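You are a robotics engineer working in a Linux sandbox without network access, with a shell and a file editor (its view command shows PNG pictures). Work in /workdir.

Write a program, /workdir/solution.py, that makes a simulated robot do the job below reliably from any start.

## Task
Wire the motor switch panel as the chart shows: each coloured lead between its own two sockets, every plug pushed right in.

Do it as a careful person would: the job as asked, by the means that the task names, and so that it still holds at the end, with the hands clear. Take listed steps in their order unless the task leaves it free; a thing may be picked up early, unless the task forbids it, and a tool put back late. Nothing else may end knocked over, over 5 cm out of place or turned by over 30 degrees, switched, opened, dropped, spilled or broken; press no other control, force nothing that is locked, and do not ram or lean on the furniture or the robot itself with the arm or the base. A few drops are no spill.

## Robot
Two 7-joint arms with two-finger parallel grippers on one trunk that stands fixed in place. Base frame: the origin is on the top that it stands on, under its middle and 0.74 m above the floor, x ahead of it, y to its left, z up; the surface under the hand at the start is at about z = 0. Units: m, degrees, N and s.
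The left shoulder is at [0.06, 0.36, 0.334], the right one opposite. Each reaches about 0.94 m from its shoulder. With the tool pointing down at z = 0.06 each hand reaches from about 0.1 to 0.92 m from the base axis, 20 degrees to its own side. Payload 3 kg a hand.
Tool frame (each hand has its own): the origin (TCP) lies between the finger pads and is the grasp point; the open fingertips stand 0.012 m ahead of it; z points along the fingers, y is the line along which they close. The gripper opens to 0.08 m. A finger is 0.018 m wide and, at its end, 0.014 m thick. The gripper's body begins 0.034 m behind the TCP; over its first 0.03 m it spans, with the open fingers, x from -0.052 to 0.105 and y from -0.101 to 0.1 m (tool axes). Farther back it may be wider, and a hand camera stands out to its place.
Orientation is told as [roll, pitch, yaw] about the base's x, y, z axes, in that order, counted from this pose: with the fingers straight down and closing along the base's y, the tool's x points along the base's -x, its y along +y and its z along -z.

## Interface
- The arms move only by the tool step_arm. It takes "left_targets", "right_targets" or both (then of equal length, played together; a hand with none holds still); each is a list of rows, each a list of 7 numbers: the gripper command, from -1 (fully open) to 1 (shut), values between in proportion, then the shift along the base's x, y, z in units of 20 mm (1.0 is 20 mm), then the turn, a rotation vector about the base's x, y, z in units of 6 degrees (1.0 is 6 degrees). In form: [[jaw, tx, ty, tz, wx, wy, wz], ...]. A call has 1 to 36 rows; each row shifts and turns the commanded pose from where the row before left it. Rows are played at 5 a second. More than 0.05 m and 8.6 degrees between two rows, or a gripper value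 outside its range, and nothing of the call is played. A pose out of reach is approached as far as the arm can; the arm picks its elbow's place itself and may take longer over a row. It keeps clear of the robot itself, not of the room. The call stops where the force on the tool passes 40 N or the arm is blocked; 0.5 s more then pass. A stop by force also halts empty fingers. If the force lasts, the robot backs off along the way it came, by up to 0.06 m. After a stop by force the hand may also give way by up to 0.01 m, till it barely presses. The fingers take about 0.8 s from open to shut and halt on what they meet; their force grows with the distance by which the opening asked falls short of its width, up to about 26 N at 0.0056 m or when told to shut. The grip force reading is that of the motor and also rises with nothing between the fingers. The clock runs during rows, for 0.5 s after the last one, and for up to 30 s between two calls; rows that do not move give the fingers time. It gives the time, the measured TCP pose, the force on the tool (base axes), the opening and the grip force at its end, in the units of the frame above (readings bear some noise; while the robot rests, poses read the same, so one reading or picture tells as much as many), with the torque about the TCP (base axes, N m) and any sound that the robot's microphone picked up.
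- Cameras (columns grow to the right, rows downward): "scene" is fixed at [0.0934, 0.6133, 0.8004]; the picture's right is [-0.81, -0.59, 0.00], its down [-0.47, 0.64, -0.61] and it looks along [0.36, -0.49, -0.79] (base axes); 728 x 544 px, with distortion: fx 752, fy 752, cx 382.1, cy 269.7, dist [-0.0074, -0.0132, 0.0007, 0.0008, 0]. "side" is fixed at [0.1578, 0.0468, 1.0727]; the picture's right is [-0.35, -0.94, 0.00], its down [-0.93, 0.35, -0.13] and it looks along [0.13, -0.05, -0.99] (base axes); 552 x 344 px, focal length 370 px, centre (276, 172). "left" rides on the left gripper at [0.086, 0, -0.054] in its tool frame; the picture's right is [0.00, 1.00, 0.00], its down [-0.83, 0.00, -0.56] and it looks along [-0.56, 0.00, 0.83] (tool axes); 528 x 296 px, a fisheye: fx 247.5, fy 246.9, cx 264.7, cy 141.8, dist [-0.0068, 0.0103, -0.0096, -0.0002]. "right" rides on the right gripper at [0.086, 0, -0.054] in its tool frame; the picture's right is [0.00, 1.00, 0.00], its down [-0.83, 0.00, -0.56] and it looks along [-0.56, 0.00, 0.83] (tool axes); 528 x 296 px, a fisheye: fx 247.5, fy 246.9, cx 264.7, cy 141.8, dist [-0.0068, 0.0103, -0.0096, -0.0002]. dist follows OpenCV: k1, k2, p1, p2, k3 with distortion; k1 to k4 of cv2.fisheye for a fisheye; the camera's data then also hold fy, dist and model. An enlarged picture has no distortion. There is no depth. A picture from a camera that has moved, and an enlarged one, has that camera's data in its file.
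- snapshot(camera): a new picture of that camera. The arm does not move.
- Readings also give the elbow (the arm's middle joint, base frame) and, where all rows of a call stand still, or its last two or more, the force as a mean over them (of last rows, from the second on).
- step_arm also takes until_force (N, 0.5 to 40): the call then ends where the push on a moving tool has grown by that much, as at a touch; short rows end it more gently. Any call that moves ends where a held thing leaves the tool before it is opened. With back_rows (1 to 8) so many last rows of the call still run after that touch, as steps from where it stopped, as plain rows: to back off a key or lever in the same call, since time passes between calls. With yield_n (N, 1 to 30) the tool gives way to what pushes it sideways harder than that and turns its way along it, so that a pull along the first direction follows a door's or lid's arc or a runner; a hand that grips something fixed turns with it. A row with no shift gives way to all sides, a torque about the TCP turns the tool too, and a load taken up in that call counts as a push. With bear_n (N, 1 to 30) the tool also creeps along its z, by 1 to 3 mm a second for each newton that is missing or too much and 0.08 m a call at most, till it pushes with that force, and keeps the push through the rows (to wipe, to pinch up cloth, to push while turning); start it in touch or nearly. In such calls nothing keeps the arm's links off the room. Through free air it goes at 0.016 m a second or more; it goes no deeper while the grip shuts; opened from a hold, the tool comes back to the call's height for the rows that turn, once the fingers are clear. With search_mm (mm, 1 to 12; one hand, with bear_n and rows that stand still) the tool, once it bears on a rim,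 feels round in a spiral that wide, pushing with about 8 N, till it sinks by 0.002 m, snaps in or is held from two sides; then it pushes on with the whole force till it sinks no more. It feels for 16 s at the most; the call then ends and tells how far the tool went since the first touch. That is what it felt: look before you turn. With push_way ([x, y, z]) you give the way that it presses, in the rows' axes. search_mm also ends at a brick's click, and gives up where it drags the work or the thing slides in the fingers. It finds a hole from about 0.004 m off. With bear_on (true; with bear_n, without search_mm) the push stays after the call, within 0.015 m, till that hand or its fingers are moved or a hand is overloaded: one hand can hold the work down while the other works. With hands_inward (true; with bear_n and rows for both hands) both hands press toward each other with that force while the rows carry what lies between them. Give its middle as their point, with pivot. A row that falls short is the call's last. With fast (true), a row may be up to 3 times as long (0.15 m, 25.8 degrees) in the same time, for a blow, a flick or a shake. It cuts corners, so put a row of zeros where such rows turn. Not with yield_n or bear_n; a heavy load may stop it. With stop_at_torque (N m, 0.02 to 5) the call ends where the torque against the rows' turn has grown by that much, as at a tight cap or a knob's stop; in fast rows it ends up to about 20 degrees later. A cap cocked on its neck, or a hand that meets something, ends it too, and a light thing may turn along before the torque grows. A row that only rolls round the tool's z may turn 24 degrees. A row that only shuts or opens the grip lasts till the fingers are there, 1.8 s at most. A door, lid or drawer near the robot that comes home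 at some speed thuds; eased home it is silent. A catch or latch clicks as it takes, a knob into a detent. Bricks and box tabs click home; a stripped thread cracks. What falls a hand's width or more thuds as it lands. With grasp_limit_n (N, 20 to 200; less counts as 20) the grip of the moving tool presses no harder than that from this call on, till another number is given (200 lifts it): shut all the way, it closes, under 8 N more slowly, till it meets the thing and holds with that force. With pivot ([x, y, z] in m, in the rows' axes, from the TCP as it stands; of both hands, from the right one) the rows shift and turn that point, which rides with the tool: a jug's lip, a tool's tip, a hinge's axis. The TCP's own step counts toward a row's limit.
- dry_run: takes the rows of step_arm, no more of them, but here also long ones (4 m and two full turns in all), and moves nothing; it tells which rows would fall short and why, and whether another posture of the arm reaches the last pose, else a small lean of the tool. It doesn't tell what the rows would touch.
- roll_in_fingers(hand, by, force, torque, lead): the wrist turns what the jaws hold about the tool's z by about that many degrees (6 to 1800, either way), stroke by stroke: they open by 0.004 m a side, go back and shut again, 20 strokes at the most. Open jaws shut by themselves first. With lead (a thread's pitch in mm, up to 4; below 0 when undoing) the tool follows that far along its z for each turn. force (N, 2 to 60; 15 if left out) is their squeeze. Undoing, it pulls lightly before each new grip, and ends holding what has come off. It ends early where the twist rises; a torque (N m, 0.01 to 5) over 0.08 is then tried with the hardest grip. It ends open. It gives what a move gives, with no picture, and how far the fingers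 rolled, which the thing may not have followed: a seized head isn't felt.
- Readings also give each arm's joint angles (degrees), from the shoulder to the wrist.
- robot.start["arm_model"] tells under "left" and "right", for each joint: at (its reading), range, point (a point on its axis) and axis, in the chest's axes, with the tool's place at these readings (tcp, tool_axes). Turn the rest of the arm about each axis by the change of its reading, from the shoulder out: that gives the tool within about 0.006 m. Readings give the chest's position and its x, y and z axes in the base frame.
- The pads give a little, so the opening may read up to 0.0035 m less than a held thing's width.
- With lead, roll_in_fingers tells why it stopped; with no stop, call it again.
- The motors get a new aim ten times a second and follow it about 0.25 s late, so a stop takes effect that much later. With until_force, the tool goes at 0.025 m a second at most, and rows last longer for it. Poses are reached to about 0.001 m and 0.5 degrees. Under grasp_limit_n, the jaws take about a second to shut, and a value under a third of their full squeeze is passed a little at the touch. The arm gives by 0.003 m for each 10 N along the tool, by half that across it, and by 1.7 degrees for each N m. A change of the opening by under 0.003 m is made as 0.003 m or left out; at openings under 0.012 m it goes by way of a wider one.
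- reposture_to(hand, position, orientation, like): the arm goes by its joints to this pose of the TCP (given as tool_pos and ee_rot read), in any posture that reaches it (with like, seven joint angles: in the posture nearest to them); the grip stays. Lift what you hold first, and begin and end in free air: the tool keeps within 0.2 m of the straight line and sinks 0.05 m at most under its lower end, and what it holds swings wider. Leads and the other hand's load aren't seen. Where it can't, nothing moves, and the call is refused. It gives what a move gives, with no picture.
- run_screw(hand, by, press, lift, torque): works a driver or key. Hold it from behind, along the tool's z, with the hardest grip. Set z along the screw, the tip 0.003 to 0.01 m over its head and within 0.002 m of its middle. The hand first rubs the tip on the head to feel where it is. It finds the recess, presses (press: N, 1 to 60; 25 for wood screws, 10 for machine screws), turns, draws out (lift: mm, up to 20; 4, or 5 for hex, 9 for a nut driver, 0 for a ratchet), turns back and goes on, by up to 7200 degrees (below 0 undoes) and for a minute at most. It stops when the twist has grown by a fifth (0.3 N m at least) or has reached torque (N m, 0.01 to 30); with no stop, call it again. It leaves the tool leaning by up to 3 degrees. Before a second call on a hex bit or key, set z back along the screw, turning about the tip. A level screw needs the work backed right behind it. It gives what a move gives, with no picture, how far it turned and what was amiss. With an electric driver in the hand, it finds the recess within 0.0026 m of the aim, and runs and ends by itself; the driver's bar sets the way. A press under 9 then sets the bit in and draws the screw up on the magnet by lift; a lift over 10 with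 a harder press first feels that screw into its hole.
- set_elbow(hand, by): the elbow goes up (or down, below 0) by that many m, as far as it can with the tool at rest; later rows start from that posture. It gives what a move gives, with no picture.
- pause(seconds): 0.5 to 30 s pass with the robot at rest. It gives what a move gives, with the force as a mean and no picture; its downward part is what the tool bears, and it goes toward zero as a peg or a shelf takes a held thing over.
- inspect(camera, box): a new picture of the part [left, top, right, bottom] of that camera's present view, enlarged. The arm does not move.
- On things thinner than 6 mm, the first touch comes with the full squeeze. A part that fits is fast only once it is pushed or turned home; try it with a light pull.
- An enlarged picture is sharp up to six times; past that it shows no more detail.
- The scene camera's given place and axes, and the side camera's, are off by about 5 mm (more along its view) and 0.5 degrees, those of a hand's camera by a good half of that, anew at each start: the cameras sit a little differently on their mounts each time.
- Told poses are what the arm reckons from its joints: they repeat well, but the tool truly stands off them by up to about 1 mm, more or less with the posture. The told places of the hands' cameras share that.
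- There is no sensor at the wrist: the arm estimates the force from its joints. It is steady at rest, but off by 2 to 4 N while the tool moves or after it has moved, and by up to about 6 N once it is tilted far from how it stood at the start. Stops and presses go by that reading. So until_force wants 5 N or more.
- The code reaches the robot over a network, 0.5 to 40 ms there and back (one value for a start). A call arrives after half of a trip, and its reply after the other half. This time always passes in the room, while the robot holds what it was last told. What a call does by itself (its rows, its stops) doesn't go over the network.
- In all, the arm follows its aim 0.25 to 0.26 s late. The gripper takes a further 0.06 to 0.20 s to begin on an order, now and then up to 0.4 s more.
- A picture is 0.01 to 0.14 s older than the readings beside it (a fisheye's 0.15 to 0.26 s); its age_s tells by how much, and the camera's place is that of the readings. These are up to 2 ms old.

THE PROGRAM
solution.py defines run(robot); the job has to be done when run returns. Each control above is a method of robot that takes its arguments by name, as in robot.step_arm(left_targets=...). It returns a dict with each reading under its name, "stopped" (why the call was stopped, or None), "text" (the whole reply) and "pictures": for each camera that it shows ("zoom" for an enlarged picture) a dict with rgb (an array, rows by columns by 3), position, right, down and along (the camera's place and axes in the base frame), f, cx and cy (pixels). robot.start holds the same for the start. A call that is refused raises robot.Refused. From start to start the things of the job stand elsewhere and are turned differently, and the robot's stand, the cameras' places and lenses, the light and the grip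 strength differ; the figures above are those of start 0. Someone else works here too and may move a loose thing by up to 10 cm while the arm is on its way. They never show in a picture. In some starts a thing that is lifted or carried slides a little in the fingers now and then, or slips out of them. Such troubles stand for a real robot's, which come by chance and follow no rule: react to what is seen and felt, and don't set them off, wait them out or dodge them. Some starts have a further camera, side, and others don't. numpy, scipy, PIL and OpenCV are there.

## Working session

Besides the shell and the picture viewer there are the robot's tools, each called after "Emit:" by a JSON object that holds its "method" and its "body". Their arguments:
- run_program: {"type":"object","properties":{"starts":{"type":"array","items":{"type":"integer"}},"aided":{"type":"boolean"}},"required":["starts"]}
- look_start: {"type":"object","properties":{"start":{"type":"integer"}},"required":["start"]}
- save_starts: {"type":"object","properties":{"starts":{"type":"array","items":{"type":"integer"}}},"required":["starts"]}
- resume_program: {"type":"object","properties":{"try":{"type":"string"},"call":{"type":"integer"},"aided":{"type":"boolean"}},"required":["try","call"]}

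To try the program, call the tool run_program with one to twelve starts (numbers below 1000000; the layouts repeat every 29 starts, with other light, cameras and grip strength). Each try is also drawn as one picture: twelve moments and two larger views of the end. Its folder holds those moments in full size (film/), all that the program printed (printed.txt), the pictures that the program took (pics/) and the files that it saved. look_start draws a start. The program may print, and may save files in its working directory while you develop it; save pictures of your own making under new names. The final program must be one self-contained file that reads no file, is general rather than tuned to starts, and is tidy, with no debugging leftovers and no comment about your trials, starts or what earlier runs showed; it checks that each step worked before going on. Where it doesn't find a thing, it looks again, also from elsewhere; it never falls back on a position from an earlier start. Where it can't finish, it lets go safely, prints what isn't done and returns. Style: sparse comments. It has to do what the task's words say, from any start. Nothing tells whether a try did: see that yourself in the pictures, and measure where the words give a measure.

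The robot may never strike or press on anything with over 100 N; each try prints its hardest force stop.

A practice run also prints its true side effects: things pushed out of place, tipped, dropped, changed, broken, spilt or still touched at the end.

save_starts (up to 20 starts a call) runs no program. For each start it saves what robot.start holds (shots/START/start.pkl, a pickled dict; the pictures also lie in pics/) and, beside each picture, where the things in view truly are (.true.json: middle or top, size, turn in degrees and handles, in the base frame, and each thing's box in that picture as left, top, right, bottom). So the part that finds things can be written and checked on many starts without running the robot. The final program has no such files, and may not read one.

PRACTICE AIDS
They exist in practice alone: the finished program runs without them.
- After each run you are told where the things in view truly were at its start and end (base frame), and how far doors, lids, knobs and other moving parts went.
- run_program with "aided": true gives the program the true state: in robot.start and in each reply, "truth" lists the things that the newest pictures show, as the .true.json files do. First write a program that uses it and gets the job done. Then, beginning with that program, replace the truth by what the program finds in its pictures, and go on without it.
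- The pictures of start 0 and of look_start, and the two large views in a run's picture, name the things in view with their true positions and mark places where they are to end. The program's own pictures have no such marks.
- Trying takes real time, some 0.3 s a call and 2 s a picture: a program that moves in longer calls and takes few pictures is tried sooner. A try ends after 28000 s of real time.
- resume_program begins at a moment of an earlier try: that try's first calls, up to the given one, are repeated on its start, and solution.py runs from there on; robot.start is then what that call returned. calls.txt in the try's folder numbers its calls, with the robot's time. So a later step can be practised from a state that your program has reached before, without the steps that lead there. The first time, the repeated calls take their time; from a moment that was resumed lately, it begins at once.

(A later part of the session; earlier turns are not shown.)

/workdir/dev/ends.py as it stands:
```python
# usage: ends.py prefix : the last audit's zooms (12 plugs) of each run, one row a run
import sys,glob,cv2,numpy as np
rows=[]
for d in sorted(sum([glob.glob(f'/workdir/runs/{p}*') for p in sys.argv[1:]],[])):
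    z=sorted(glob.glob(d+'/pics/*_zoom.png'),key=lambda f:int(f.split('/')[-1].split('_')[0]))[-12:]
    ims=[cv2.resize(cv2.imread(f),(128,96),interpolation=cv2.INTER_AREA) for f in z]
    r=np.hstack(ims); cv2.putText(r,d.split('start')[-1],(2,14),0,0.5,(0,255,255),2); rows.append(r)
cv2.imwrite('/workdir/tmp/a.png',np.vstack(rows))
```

Emit:
{"method": "run_program", "body": {"starts": [303895,137311,264319,845990,241377,251903,3972,10696,398646,410106]}}

```text
start 303895: the program ran to its end; ended at 493 s after 342 calls; force stops 0; side effects: none; picture: runs/061_start303895/film.png
truly, at the start (base frame, m): yellow link lead middle [0.214, 0.219, 0.003]; yellow plug middle [0.299, 0.223, 0.006], turned -102.0 degrees; yellow plug middle [0.29, 0.178, 0.006], turned -102.0 degrees; green link lead middle [0.292, 0.142, 0.003]; green plug middle [0.368, 0.181, 0.006], turned -78.0 degrees; green plug middle [0.377, 0.136, 0.006], turned -78.0 degrees; blue link lead middle [0.255, -0.051, 0.003]; blue plug middle [0.344, 0.068, 0.006], turned -84.0 degrees; blue plug middle [0.369, -0.146, 0.006], turned -84.0 degrees; red link lead middle [0.198, -0.109, 0.004]; red plug middle [0.279, -0.08, 0.006], turned -86.0 degrees; red plug middle [0.281, -0.126, 0.006], turned -85.0 degrees; black link lead middle [0.282, -0.241, 0.003]; black plug middle [0.367, -0.236, 0.006], turned -102.0 degrees; black plug middle [0.358, -0.281, 0.006], turned -101.0 degrees; white link lead middle [0.249, 0.319, 0.003]
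truly, at the end (base frame, m): yellow link lead middle [0.342, -0.056, 0.031]; yellow plug middle [0.42, -0.022, 0.05], turned -90.0 degrees; yellow plug middle [0.42, -0.086, 0.05], turned -90.0 degrees; green link lead middle [0.353, -0.249, 0.036]; green plug middle [0.42, -0.302, 0.05], turned -90.0 degrees; green plug middle [0.42, -0.2, 0.05], turned -90.0 degrees; blue link lead middle [0.342, 0.03, 0.028]; blue plug middle [0.42, 0.182, 0.05], turned -90.0 degrees; blue plug middle [0.42, -0.124, 0.05], turned -90.0 degrees; red link lead middle [0.353, 0.168, 0.037]; red plug middle [0.42, 0.118, 0.05], turned -90.0 degrees; red plug middle [0.42, 0.22, 0.05], turned -90.0 degrees; black link lead middle [0.342, -0.212, 0.036]; black plug middle [0.42, -0.162, 0.05], turned -90.0 degrees; black plug middle [0.42, -0.264, 0.05], turned -90.0 degrees; white link lead middle [0.34, 0.048, 0.036]
All six leads are wired and every plug is right in.

start 137311: the program ran to its end; ended at 640 s after 425 calls; force stops 0; side effects: none; picture: runs/061_start137311/film.png
truly, at the start (base frame, m): yellow link lead middle [0.173, 0.109, 0.003]; yellow plug middle [0.258, 0.12, 0.006], turned -98.0 degrees; yellow plug middle [0.251, 0.075, 0.006], turned -98.0 degrees; green link lead middle [0.294, 0.051, 0.003]; green plug middle [0.378, 0.076, 0.006], turned -97.0 degrees; green plug middle [0.373, 0.03, 0.006], turned -97.0 degrees; blue link lead middle [0.233, -0.175, 0.003]; blue plug middle [0.317, -0.053, 0.006], turned -82.0 degrees; blue plug middle [0.35, -0.265, 0.006], turned -81.0 degrees; red link lead middle [0.196, -0.173, 0.006]; red plug middle [0.283, -0.181, 0.006], turned -110.0 degrees; red plug middle [0.262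, -0.225, 0.006], turned -110.0 degrees; black link lead middle [0.257, -0.374, 0.003]; black plug middle [0.341, -0.392, 0.006], turned -118.0 degrees; black plug middle [0.32, -0.433, 0.006], turned -118.0 degrees; white link lead middle [0.365, 0.257, 0.003]
truly, at the end (base frame, m): yellow link lead middle [0.341, -0.156, 0.032]; yellow plug middle [0.42, -0.122, 0.05], turned -90.0 degrees; yellow plug middle [0.42, -0.186, 0.05], turned -90.0 degrees; green link lead middle [0.389, -0.328, 0.044]; green plug middle [0.42, -0.402, 0.05], turned -90.0 degrees; green plug middle [0.42, -0.3, 0.05], turned -89.0 degrees; blue link lead middle [0.342, -0.07, 0.028]; blue plug middle [0.42, 0.082, 0.05], turned -90.0 degrees; blue plug middle [0.42, -0.224, 0.05], turned -90.0 degrees; red link lead middle [0.354, 0.067, 0.035]; red plug middle [0.42, 0.018, 0.05], turned -91.0 degrees; red plug middle [0.42, 0.12, 0.05], turned -90.0 degrees; black link lead middle [0.343, -0.312, 0.033]; black plug middle [0.42, -0.262, 0.05], turned -90.0 degrees; black plug middle [0.42, -0.364, 0.05], turned -90.0 degrees; white link lead middle [0.341, -0.053, 0.032]
Trying again: the fingers met something beside the white lead
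All six leads are wired and every plug is right in.

start 264319: the program ran to its end; ended at 472 s after 323 calls; force stops 0; side effects: none; picture: runs/061_start264319/film.png
truly, at the start (base frame, m): yellow link lead middle [0.285, 0.205, 0.003]; yellow plug middle [0.368, 0.227, 0.006], turned -91.0 degrees; yellow plug middle [0.367, 0.181, 0.006], turned -90.0 degrees; green link lead middle [0.27, 0.115, 0.003]; green plug middle [0.35, 0.147, 0.006], turned -83.0 degrees; green plug middle [0.355, 0.101, 0.006], turned -83.0 degrees; blue link lead middle [0.241, -0.056, 0.003]; blue plug middle [0.347, 0.048, 0.006], turned -92.0 degrees; blue plug middle [0.339, -0.167, 0.006], turned -92.0 degrees; red link lead middle [0.255, -0.225, 0.003]; red plug middle [0.337, -0.201, 0.006], turned -90.0 degrees; red plug middle [0.338, -0.247, 0.006], turned -89.0 degrees; black link lead middle [0.228, -0.337, 0.003]; black plug middle [0.312, -0.32, 0.006], turned -94.0 degrees; black plug middle [0.308, -0.366, 0.006], turned -94.0 degrees; white link lead middle [0.398, 0.401, 0.003]
truly, at the end (base frame, m): yellow link lead middle [0.34, -0.054, 0.035]; yellow plug middle [0.42, -0.022, 0.05], turned -90.0 degrees; yellow plug middle [0.42, -0.086, 0.05], turned -90.0 degrees; green link lead middle [0.352, -0.249, 0.037]; green plug middle [0.42, -0.302, 0.05], turned -90.0 degrees; green plug middle [0.42, -0.2, 0.05], turned -90.0 degrees; blue link lead middle [0.341, 0.03, 0.029]; blue plug middle [0.42, 0.182, 0.05], turned -90.0 degrees; blue plug middle [0.42, -0.124, 0.05], turned -90.0 degrees; red link lead middle [0.353, 0.167, 0.037]; red plug middle [0.42, 0.118, 0.05], turned -91.0 degrees; red plug middle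 [0.42, 0.22, 0.05], turned -90.0 degrees; black link lead middle [0.342, -0.212, 0.035]; black plug middle [0.42, -0.162, 0.05], turned -90.0 degrees; black plug middle [0.42, -0.264, 0.05], turned -90.0 degrees; white link lead middle [0.339, 0.047, 0.036]
All six leads are wired and every plug is right in.

start 845990: the program ran to its end; ended at 548 s after 360 calls; force stops 0; side effects: none; picture: runs/061_start845990/film.png
truly, at the start (base frame, m): yellow link lead middle [0.229, 0.11, 0.003]; yellow plug middle [0.31, 0.14, 0.006], turned -85.0 degrees; yellow plug middle [0.314, 0.094, 0.006], turned -85.0 degrees; green link lead middle [0.288, 0.048, 0.003]; green plug middle [0.373, 0.061, 0.006], turned -96.0 degrees; green plug middle [0.367, 0.015, 0.006], turned -96.0 degrees; blue link lead middle [0.243, -0.149, 0.003]; blue plug middle [0.331, -0.029, 0.006], turned -83.0 degrees; blue plug middle [0.358, -0.243, 0.006], turned -83.0 degrees; red link lead middle [0.245, -0.326, 0.003]; red plug middle [0.329, -0.31, 0.006], turned -94.0 degrees; red plug middle [0.326, -0.356, 0.006], turned -94.0 degrees; black link lead middle [0.22, -0.408, 0.003]; black plug middle [0.304, -0.393, 0.006], turned -95.0 degrees; black plug middle [0.3, -0.438, 0.006], turned -95.0 degrees; white link lead middle [0.392, 0.274, 0.003]
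truly, at the end (base frame, m): yellow link lead middle [0.341, -0.156, 0.032]; yellow plug middle [0.42, -0.122, 0.05], turned -90.0 degrees; yellow plug middle [0.42, -0.186, 0.05], turned -90.0 degrees; green link lead middle [0.353, -0.349, 0.034]; green plug middle [0.42, -0.402, 0.05], turned -90.0 degrees; green plug middle [0.42, -0.3, 0.05], turned -89.0 degrees; blue link lead middle [0.341, -0.07, 0.029]; blue plug middle [0.42, 0.082, 0.05], turned -90.0 degrees; blue plug middle [0.42, -0.224, 0.05], turned -90.0 degrees; red link lead middle [0.353, 0.067, 0.037]; red plug middle [0.42, 0.018, 0.05], turned -90.0 degrees; red plug middle [0.42, 0.12, 0.05], turned -90.0 degrees; black link lead middle [0.343, -0.312, 0.035]; black plug middle [0.42, -0.262, 0.05], turned -90.0 degrees; black plug middle [0.42, -0.364, 0.05], turned -90.0 degrees; white link lead middle [0.341, -0.053, 0.033]
All six leads are wired and every plug is right in.

start 241377: the program ran to its end; ended at 544 s after 371 calls; force stops 0; side effects: none; picture: runs/061_start241377/film.png
truly, at the start (base frame, m): yellow link lead middle [0.274, 0.289, 0.003]; yellow plug middle [0.36, 0.295, 0.006], turned -102.0 degrees; yellow plug middle [0.35, 0.25, 0.006], turned -102.0 degrees; green link lead middle [0.197, 0.105, 0.006]; green plug middle [0.28, 0.127, 0.006], turned -90.0 degrees; green plug middle [0.28, 0.082, 0.006], turned -90.0 degrees; blue link lead middle [0.241, 0.085, 0.003]; blue plug middle [0.356, 0.179, 0.006], turned -97.0 degrees; blue plug middle [0.33, -0.035, 0.006], turned -97.0 degrees; red link lead middle [0.232, -0.194, 0.003]; red plug middle [0.308, -0.158, 0.006], turned -80.0 degrees; red plug middle [0.317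, -0.193, 0.006], turned -75.0 degrees; black link lead middle [0.233, -0.283, 0.003]; black plug middle [0.318, -0.273, 0.006], turned -97.0 degrees; black plug middle [0.312, -0.315, 0.006], turned -96.0 degrees; white link lead middle [0.367, 0.435, 0.003]
truly, at the end (base frame, m): yellow link lead middle [0.341, -0.004, 0.033]; yellow plug middle [0.42, 0.028, 0.05], turned -91.0 degrees; yellow plug middle [0.42, -0.036, 0.05], turned -90.0 degrees; green link lead middle [0.353, -0.2, 0.035]; green plug middle [0.42, -0.252, 0.05], turned -90.0 degrees; green plug middle [0.42, -0.15, 0.05], turned -90.0 degrees; blue link lead middle [0.342, 0.079, 0.027]; blue plug middle [0.42, 0.232, 0.05], turned -90.0 degrees; blue plug middle [0.42, -0.074, 0.05], turned -90.0 degrees; red link lead middle [0.353, 0.217, 0.037]; red plug middle [0.42, 0.168, 0.05], turned -91.0 degrees; red plug middle [0.42, 0.27, 0.05], turned -90.0 degrees; black link lead middle [0.342, -0.162, 0.035]; black plug middle [0.42, -0.112, 0.05], turned -90.0 degrees; black plug middle [0.42, -0.214, 0.05], turned -90.0 degrees; white link lead middle [0.34, 0.098, 0.035]
Trying again: the fingers met something beside the yellow lead
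All six leads are wired and every plug is right in.

start 251903: the program ran to its end; ended at 547 s after 368 calls; force stops 0; side effects: none; picture: runs/061_start251903/film.png
truly, at the start (base frame, m): yellow link lead middle [0.231, 0.2, 0.003]; yellow plug middle [0.314, 0.223, 0.006], turned -90.0 degrees; yellow plug middle [0.314, 0.177, 0.006], turned -90.0 degrees; green link lead middle [0.243, 0.123, 0.003]; green plug middle [0.327, 0.142, 0.006], turned -93.0 degrees; green plug middle [0.325, 0.096, 0.006], turned -93.0 degrees; blue link lead middle [0.215, -0.07, 0.003]; blue plug middle [0.295, 0.056, 0.006], turned -79.0 degrees; blue plug middle [0.336, -0.155, 0.006], turned -79.0 degrees; red link lead middle [0.258, -0.238, 0.003]; red plug middle [0.334, -0.199, 0.006], turned -78.0 degrees; red plug middle [0.343, -0.244, 0.006], turned -78.0 degrees; black link lead middle [0.249, -0.331, 0.003]; black plug middle [0.325, -0.292, 0.006], turned -78.0 degrees; black plug middle [0.335, -0.337, 0.006], turned -78.0 degrees; white link lead middle [0.353, 0.327, 0.003]
truly, at the end (base frame, m): yellow link lead middle [0.34, -0.054, 0.033]; yellow plug middle [0.42, -0.022, 0.05], turned -91.0 degrees; yellow plug middle [0.42, -0.086, 0.05], turned -90.0 degrees; green link lead middle [0.352, -0.249, 0.036]; green plug middle [0.42, -0.302, 0.05], turned -90.0 degrees; green plug middle [0.42, -0.2, 0.05], turned -90.0 degrees; blue link lead middle [0.342, 0.031, 0.028]; blue plug middle [0.42, 0.182, 0.05], turned -90.0 degrees; blue plug middle [0.42, -0.124, 0.05], turned -90.0 degrees; red link lead middle [0.353, 0.168, 0.038]; red plug middle [0.42, 0.119, 0.05], turned -91.0 degrees; red plug middle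 [0.42, 0.22, 0.05], turned -90.0 degrees; black link lead middle [0.342, -0.212, 0.036]; black plug middle [0.42, -0.162, 0.05], turned -90.0 degrees; black plug middle [0.42, -0.264, 0.05], turned -90.0 degrees; white link lead middle [0.342, 0.047, 0.03]
Trying again: the fingers met something beside the yellow lead
All six leads are wired and every plug is right in.

start 3972: the program ran to its end; ended at 479 s after 324 calls; force stops 0; side effects: none; picture: runs/061_start3972/film.png
truly, at the start (base frame, m): yellow link lead middle [0.279, 0.287, 0.003]; yellow plug middle [0.367, 0.294, 0.006], turned -106.0 degrees; yellow plug middle [0.354, 0.25, 0.006], turned -106.0 degrees; green link lead middle [0.276, 0.182, 0.003]; green plug middle [0.359, 0.201, 0.006], turned -93.0 degrees; green plug middle [0.357, 0.155, 0.006], turned -93.0 degrees; blue link lead middle [0.252, 0.016, 0.003]; blue plug middle [0.351, 0.126, 0.006], turned -88.0 degrees; blue plug middle [0.357, -0.089, 0.006], turned -88.0 degrees; red link lead middle [0.224, -0.176, 0.003]; red plug middle [0.302, -0.141, 0.006], turned -82.0 degrees; red plug middle [0.308, -0.187, 0.006], turned -82.0 degrees; black link lead middle [0.295, -0.285, 0.003]; black plug middle [0.379, -0.269, 0.006], turned -94.0 degrees; black plug middle [0.376, -0.315, 0.006], turned -94.0 degrees; white link lead middle [0.211, 0.347, 0.003]
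truly, at the end (base frame, m): yellow link lead middle [0.341, -0.012, 0.035]; yellow plug middle [0.42, 0.028, 0.05], turned -91.0 degrees; yellow plug middle [0.42, -0.036, 0.05], turned -90.0 degrees; green link lead middle [0.353, -0.2, 0.035]; green plug middle [0.42, -0.252, 0.05], turned -90.0 degrees; green plug middle [0.42, -0.15, 0.05], turned -90.0 degrees; blue link lead middle [0.342, 0.078, 0.027]; blue plug middle [0.42, 0.232, 0.05], turned -90.0 degrees; blue plug middle [0.42, -0.074, 0.05], turned -90.0 degrees; red link lead middle [0.353, 0.216, 0.038]; red plug middle [0.42, 0.168, 0.05], turned -90.0 degrees; red plug middle [0.42, 0.27, 0.05], turned -90.0 degrees; black link lead middle [0.342, -0.162, 0.037]; black plug middle [0.42, -0.112, 0.05], turned -90.0 degrees; black plug middle [0.42, -0.214, 0.05], turned -90.0 degrees; white link lead middle [0.34, 0.098, 0.036]
All six leads are wired and every plug is right in.

start 10696: the program ran to its end; ended at 489 s after 347 calls; force stops 0; side effects: none; picture: runs/061_start10696/film.png
truly, at the start (base frame, m): yellow link lead middle [0.215, 0.132, 0.003]; yellow plug middle [0.3, 0.121, 0.006], turned -113.0 degrees; yellow plug middle [0.282, 0.079, 0.006], turned -113.0 degrees; green link lead middle [0.303, 0.061, 0.003]; green plug middle [0.382, 0.102, 0.006], turned -99.0 degrees; green plug middle [0.375, 0.057, 0.006], turned -99.0 degrees; blue link lead middle [0.239, -0.139, 0.003]; blue plug middle [0.351, -0.041, 0.006], turned -95.0 degrees; blue plug middle [0.332, -0.255, 0.006], turned -95.0 degrees; red link lead middle [0.292, -0.303, 0.003]; red plug middle [0.378, -0.299, 0.006], turned -103.0 degrees; red plug middle [0.368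, -0.344, 0.006], turned -103.0 degrees; black link lead middle [0.228, -0.433, 0.003]; black plug middle [0.312, -0.418, 0.006], turned -96.0 degrees; black plug middle [0.308, -0.464, 0.006], turned -96.0 degrees; white link lead middle [0.342, 0.222, 0.003]
truly, at the end (base frame, m): yellow link lead middle [0.341, -0.156, 0.032]; yellow plug middle [0.42, -0.122, 0.05], turned -90.0 degrees; yellow plug middle [0.42, -0.186, 0.05], turned -90.0 degrees; green link lead middle [0.351, -0.345, 0.042]; green plug middle [0.42, -0.402, 0.05], turned -91.0 degrees; green plug middle [0.42, -0.3, 0.05], turned -89.0 degrees; blue link lead middle [0.342, -0.07, 0.028]; blue plug middle [0.42, 0.082, 0.05], turned -90.0 degrees; blue plug middle [0.42, -0.224, 0.05], turned -90.0 degrees; red link lead middle [0.353, 0.067, 0.038]; red plug middle [0.42, 0.018, 0.05], turned -90.0 degrees; red plug middle [0.42, 0.12, 0.05], turned -90.0 degrees; black link lead middle [0.343, -0.312, 0.034]; black plug middle [0.42, -0.262, 0.05], turned -90.0 degrees; black plug middle [0.42, -0.364, 0.05], turned -90.0 degrees; white link lead middle [0.34, -0.053, 0.036]
All six leads are wired and every plug is right in.

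start 398646: the program ran to its end; ended at 504 s after 337 calls; force stops 0; side effects: none; picture: runs/061_start398646/film.png
truly, at the start (base frame, m): yellow link lead middle [0.244, 0.133, 0.003]; yellow plug middle [0.314, 0.182, 0.006], turned -70.0 degrees; yellow plug middle [0.33, 0.14, 0.006], turned -70.0 degrees; green link lead middle [0.23, 0.074, 0.003]; green plug middle [0.312, 0.099, 0.006], turned -88.0 degrees; green plug middle [0.313, 0.053, 0.006], turned -89.0 degrees; blue link lead middle [0.218, -0.12, 0.003]; blue plug middle [0.305, 0.0, 0.006], turned -82.0 degrees; blue plug middle [0.334, -0.213, 0.006], turned -82.0 degrees; red link lead middle [0.237, -0.283, 0.003]; red plug middle [0.319, -0.262, 0.006], turned -92.0 degrees; red plug middle [0.318, -0.308, 0.006], turned -91.0 degrees; black link lead middle [0.267, -0.399, 0.003]; black plug middle [0.348, -0.37, 0.006], turned -86.0 degrees; black plug middle [0.352, -0.416, 0.006], turned -85.0 degrees; white link lead middle [0.275, 0.29, 0.003]
truly, at the end (base frame, m): yellow link lead middle [0.34, -0.105, 0.034]; yellow plug middle [0.42, -0.072, 0.05], turned -89.0 degrees; yellow plug middle [0.42, -0.136, 0.05], turned -90.0 degrees; green link lead middle [0.354, -0.297, 0.031]; green plug middle [0.42, -0.352, 0.05], turned -90.0 degrees; green plug middle [0.42, -0.25, 0.05], turned -89.0 degrees; blue link lead middle [0.341, -0.021, 0.028]; blue plug middle [0.42, 0.132, 0.05], turned -90.0 degrees; blue plug middle [0.42, -0.174, 0.05], turned -90.0 degrees; red link lead middle [0.353, 0.117, 0.038]; red plug middle [0.42, 0.068, 0.05], turned -91.0 degrees; red plug middle [0.42, 0.17, 0.05], turned -90.0 degrees; black link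 lead middle [0.343, -0.262, 0.033]; black plug middle [0.42, -0.212, 0.05], turned -90.0 degrees; black plug middle [0.42, -0.314, 0.05], turned -89.0 degrees; white link lead middle [0.34, -0.002, 0.035]
All six leads are wired and every plug is right in.

start 410106: the program ran to its end; ended at 489 s after 337 calls; force stops 0; side effects: none; picture: runs/061_start410106/film.png
truly, at the start (base frame, m): yellow link lead middle [0.282, 0.225, 0.003]; yellow plug middle [0.368, 0.227, 0.006], turned -104.0 degrees; yellow plug middle [0.357, 0.182, 0.006], turned -104.0 degrees; green link lead middle [0.224, 0.117, 0.003]; green plug middle [0.305, 0.145, 0.006], turned -86.0 degrees; green plug middle [0.308, 0.099, 0.006], turned -86.0 degrees; blue link lead middle [0.235, -0.052, 0.003]; blue plug middle [0.327, 0.065, 0.006], turned -85.0 degrees; blue plug middle [0.347, -0.149, 0.006], turned -85.0 degrees; red link lead middle [0.209, -0.225, 0.003]; red plug middle [0.292, -0.203, 0.006], turned -91.0 degrees; red plug middle [0.291, -0.249, 0.006], turned -91.0 degrees; black link lead middle [0.225, -0.326, 0.003]; black plug middle [0.301, -0.288, 0.006], turned -79.0 degrees; black plug middle [0.31, -0.333, 0.006], turned -79.0 degrees; white link lead middle [0.409, 0.305, 0.003]
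truly, at the end (base frame, m): yellow link lead middle [0.34, -0.054, 0.035]; yellow plug middle [0.42, -0.022, 0.05], turned -90.0 degrees; yellow plug middle [0.42, -0.086, 0.05], turned -90.0 degrees; green link lead middle [0.352, -0.25, 0.036]; green plug middle [0.42, -0.302, 0.05], turned -90.0 degrees; green plug middle [0.42, -0.2, 0.05], turned -90.0 degrees; blue link lead middle [0.341, 0.03, 0.029]; blue plug middle [0.42, 0.182, 0.05], turned -90.0 degrees; blue plug middle [0.42, -0.124, 0.05], turned -90.0 degrees; red link lead middle [0.353, 0.167, 0.037]; red plug middle [0.42, 0.118, 0.05], turned -91.0 degrees; red plug middle [0.42, 0.22, 0.05], turned -90.0 degrees; black link lead middle [0.342, -0.212, 0.035]; black plug middle [0.42, -0.162, 0.05], turned -90.0 degrees; black plug middle [0.42, -0.264, 0.05], turned -90.0 degrees; white link lead middle [0.342, 0.048, 0.03]
All six leads are wired and every plug is right in.
```

```bash
cd /workdir; python3 dev/ends.py 061
```

```text
(no output)
```

View /workdir/tmp/a.png

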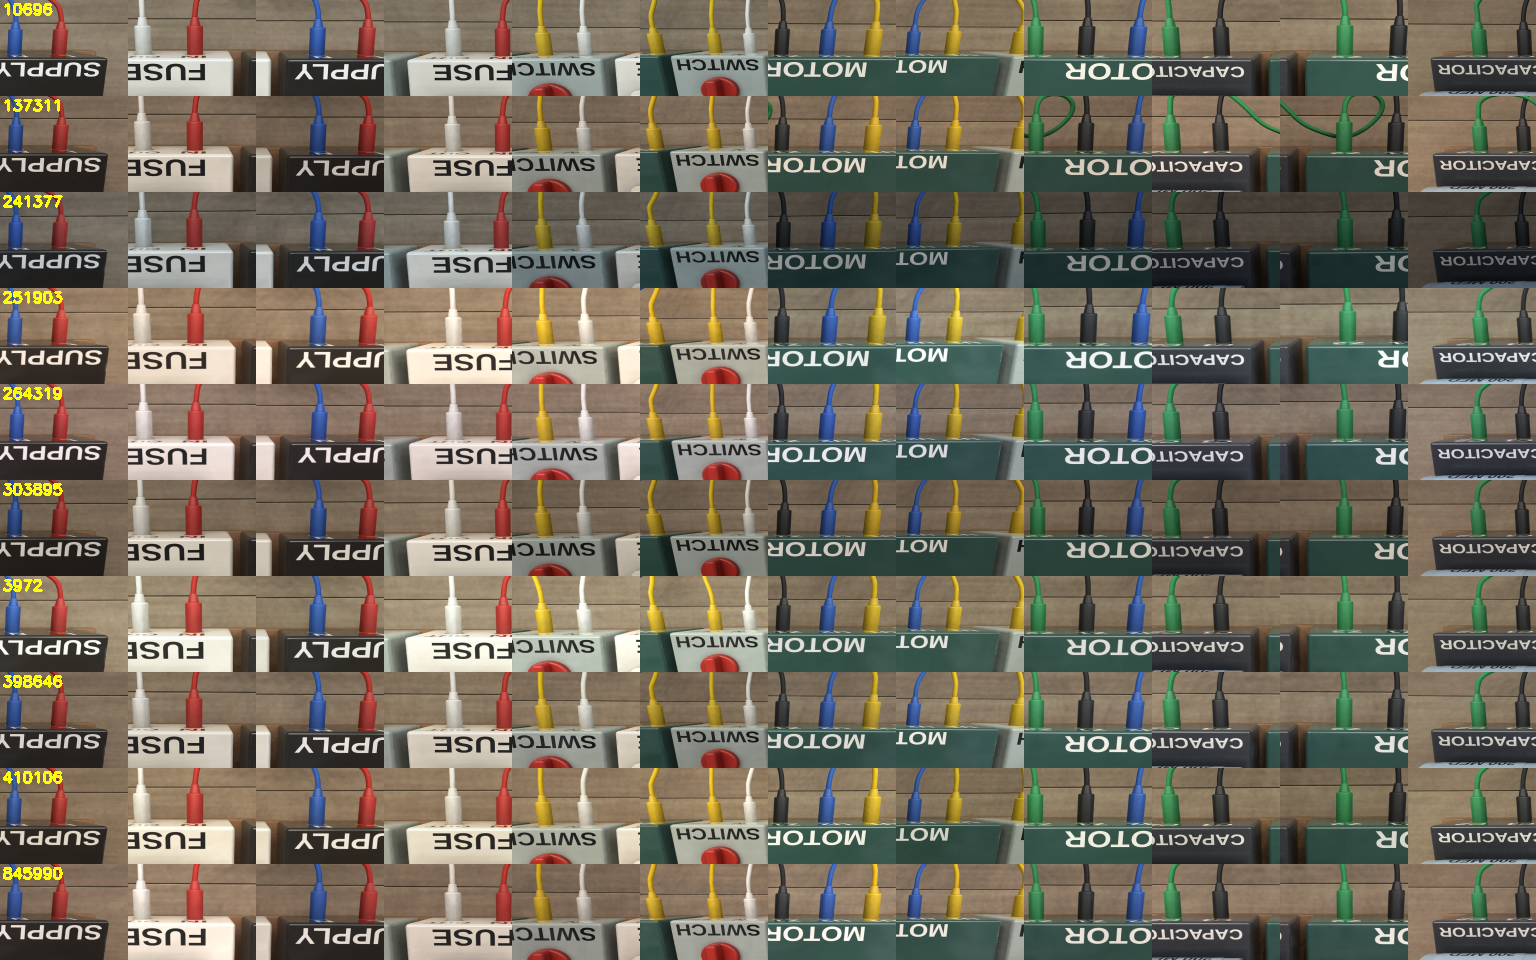

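```bash
cd /workdir && cmp solution.py tmp/final_061.py && echo same && wc solution.py
```

```text
same
 1473  9147 76319 solution.py
```

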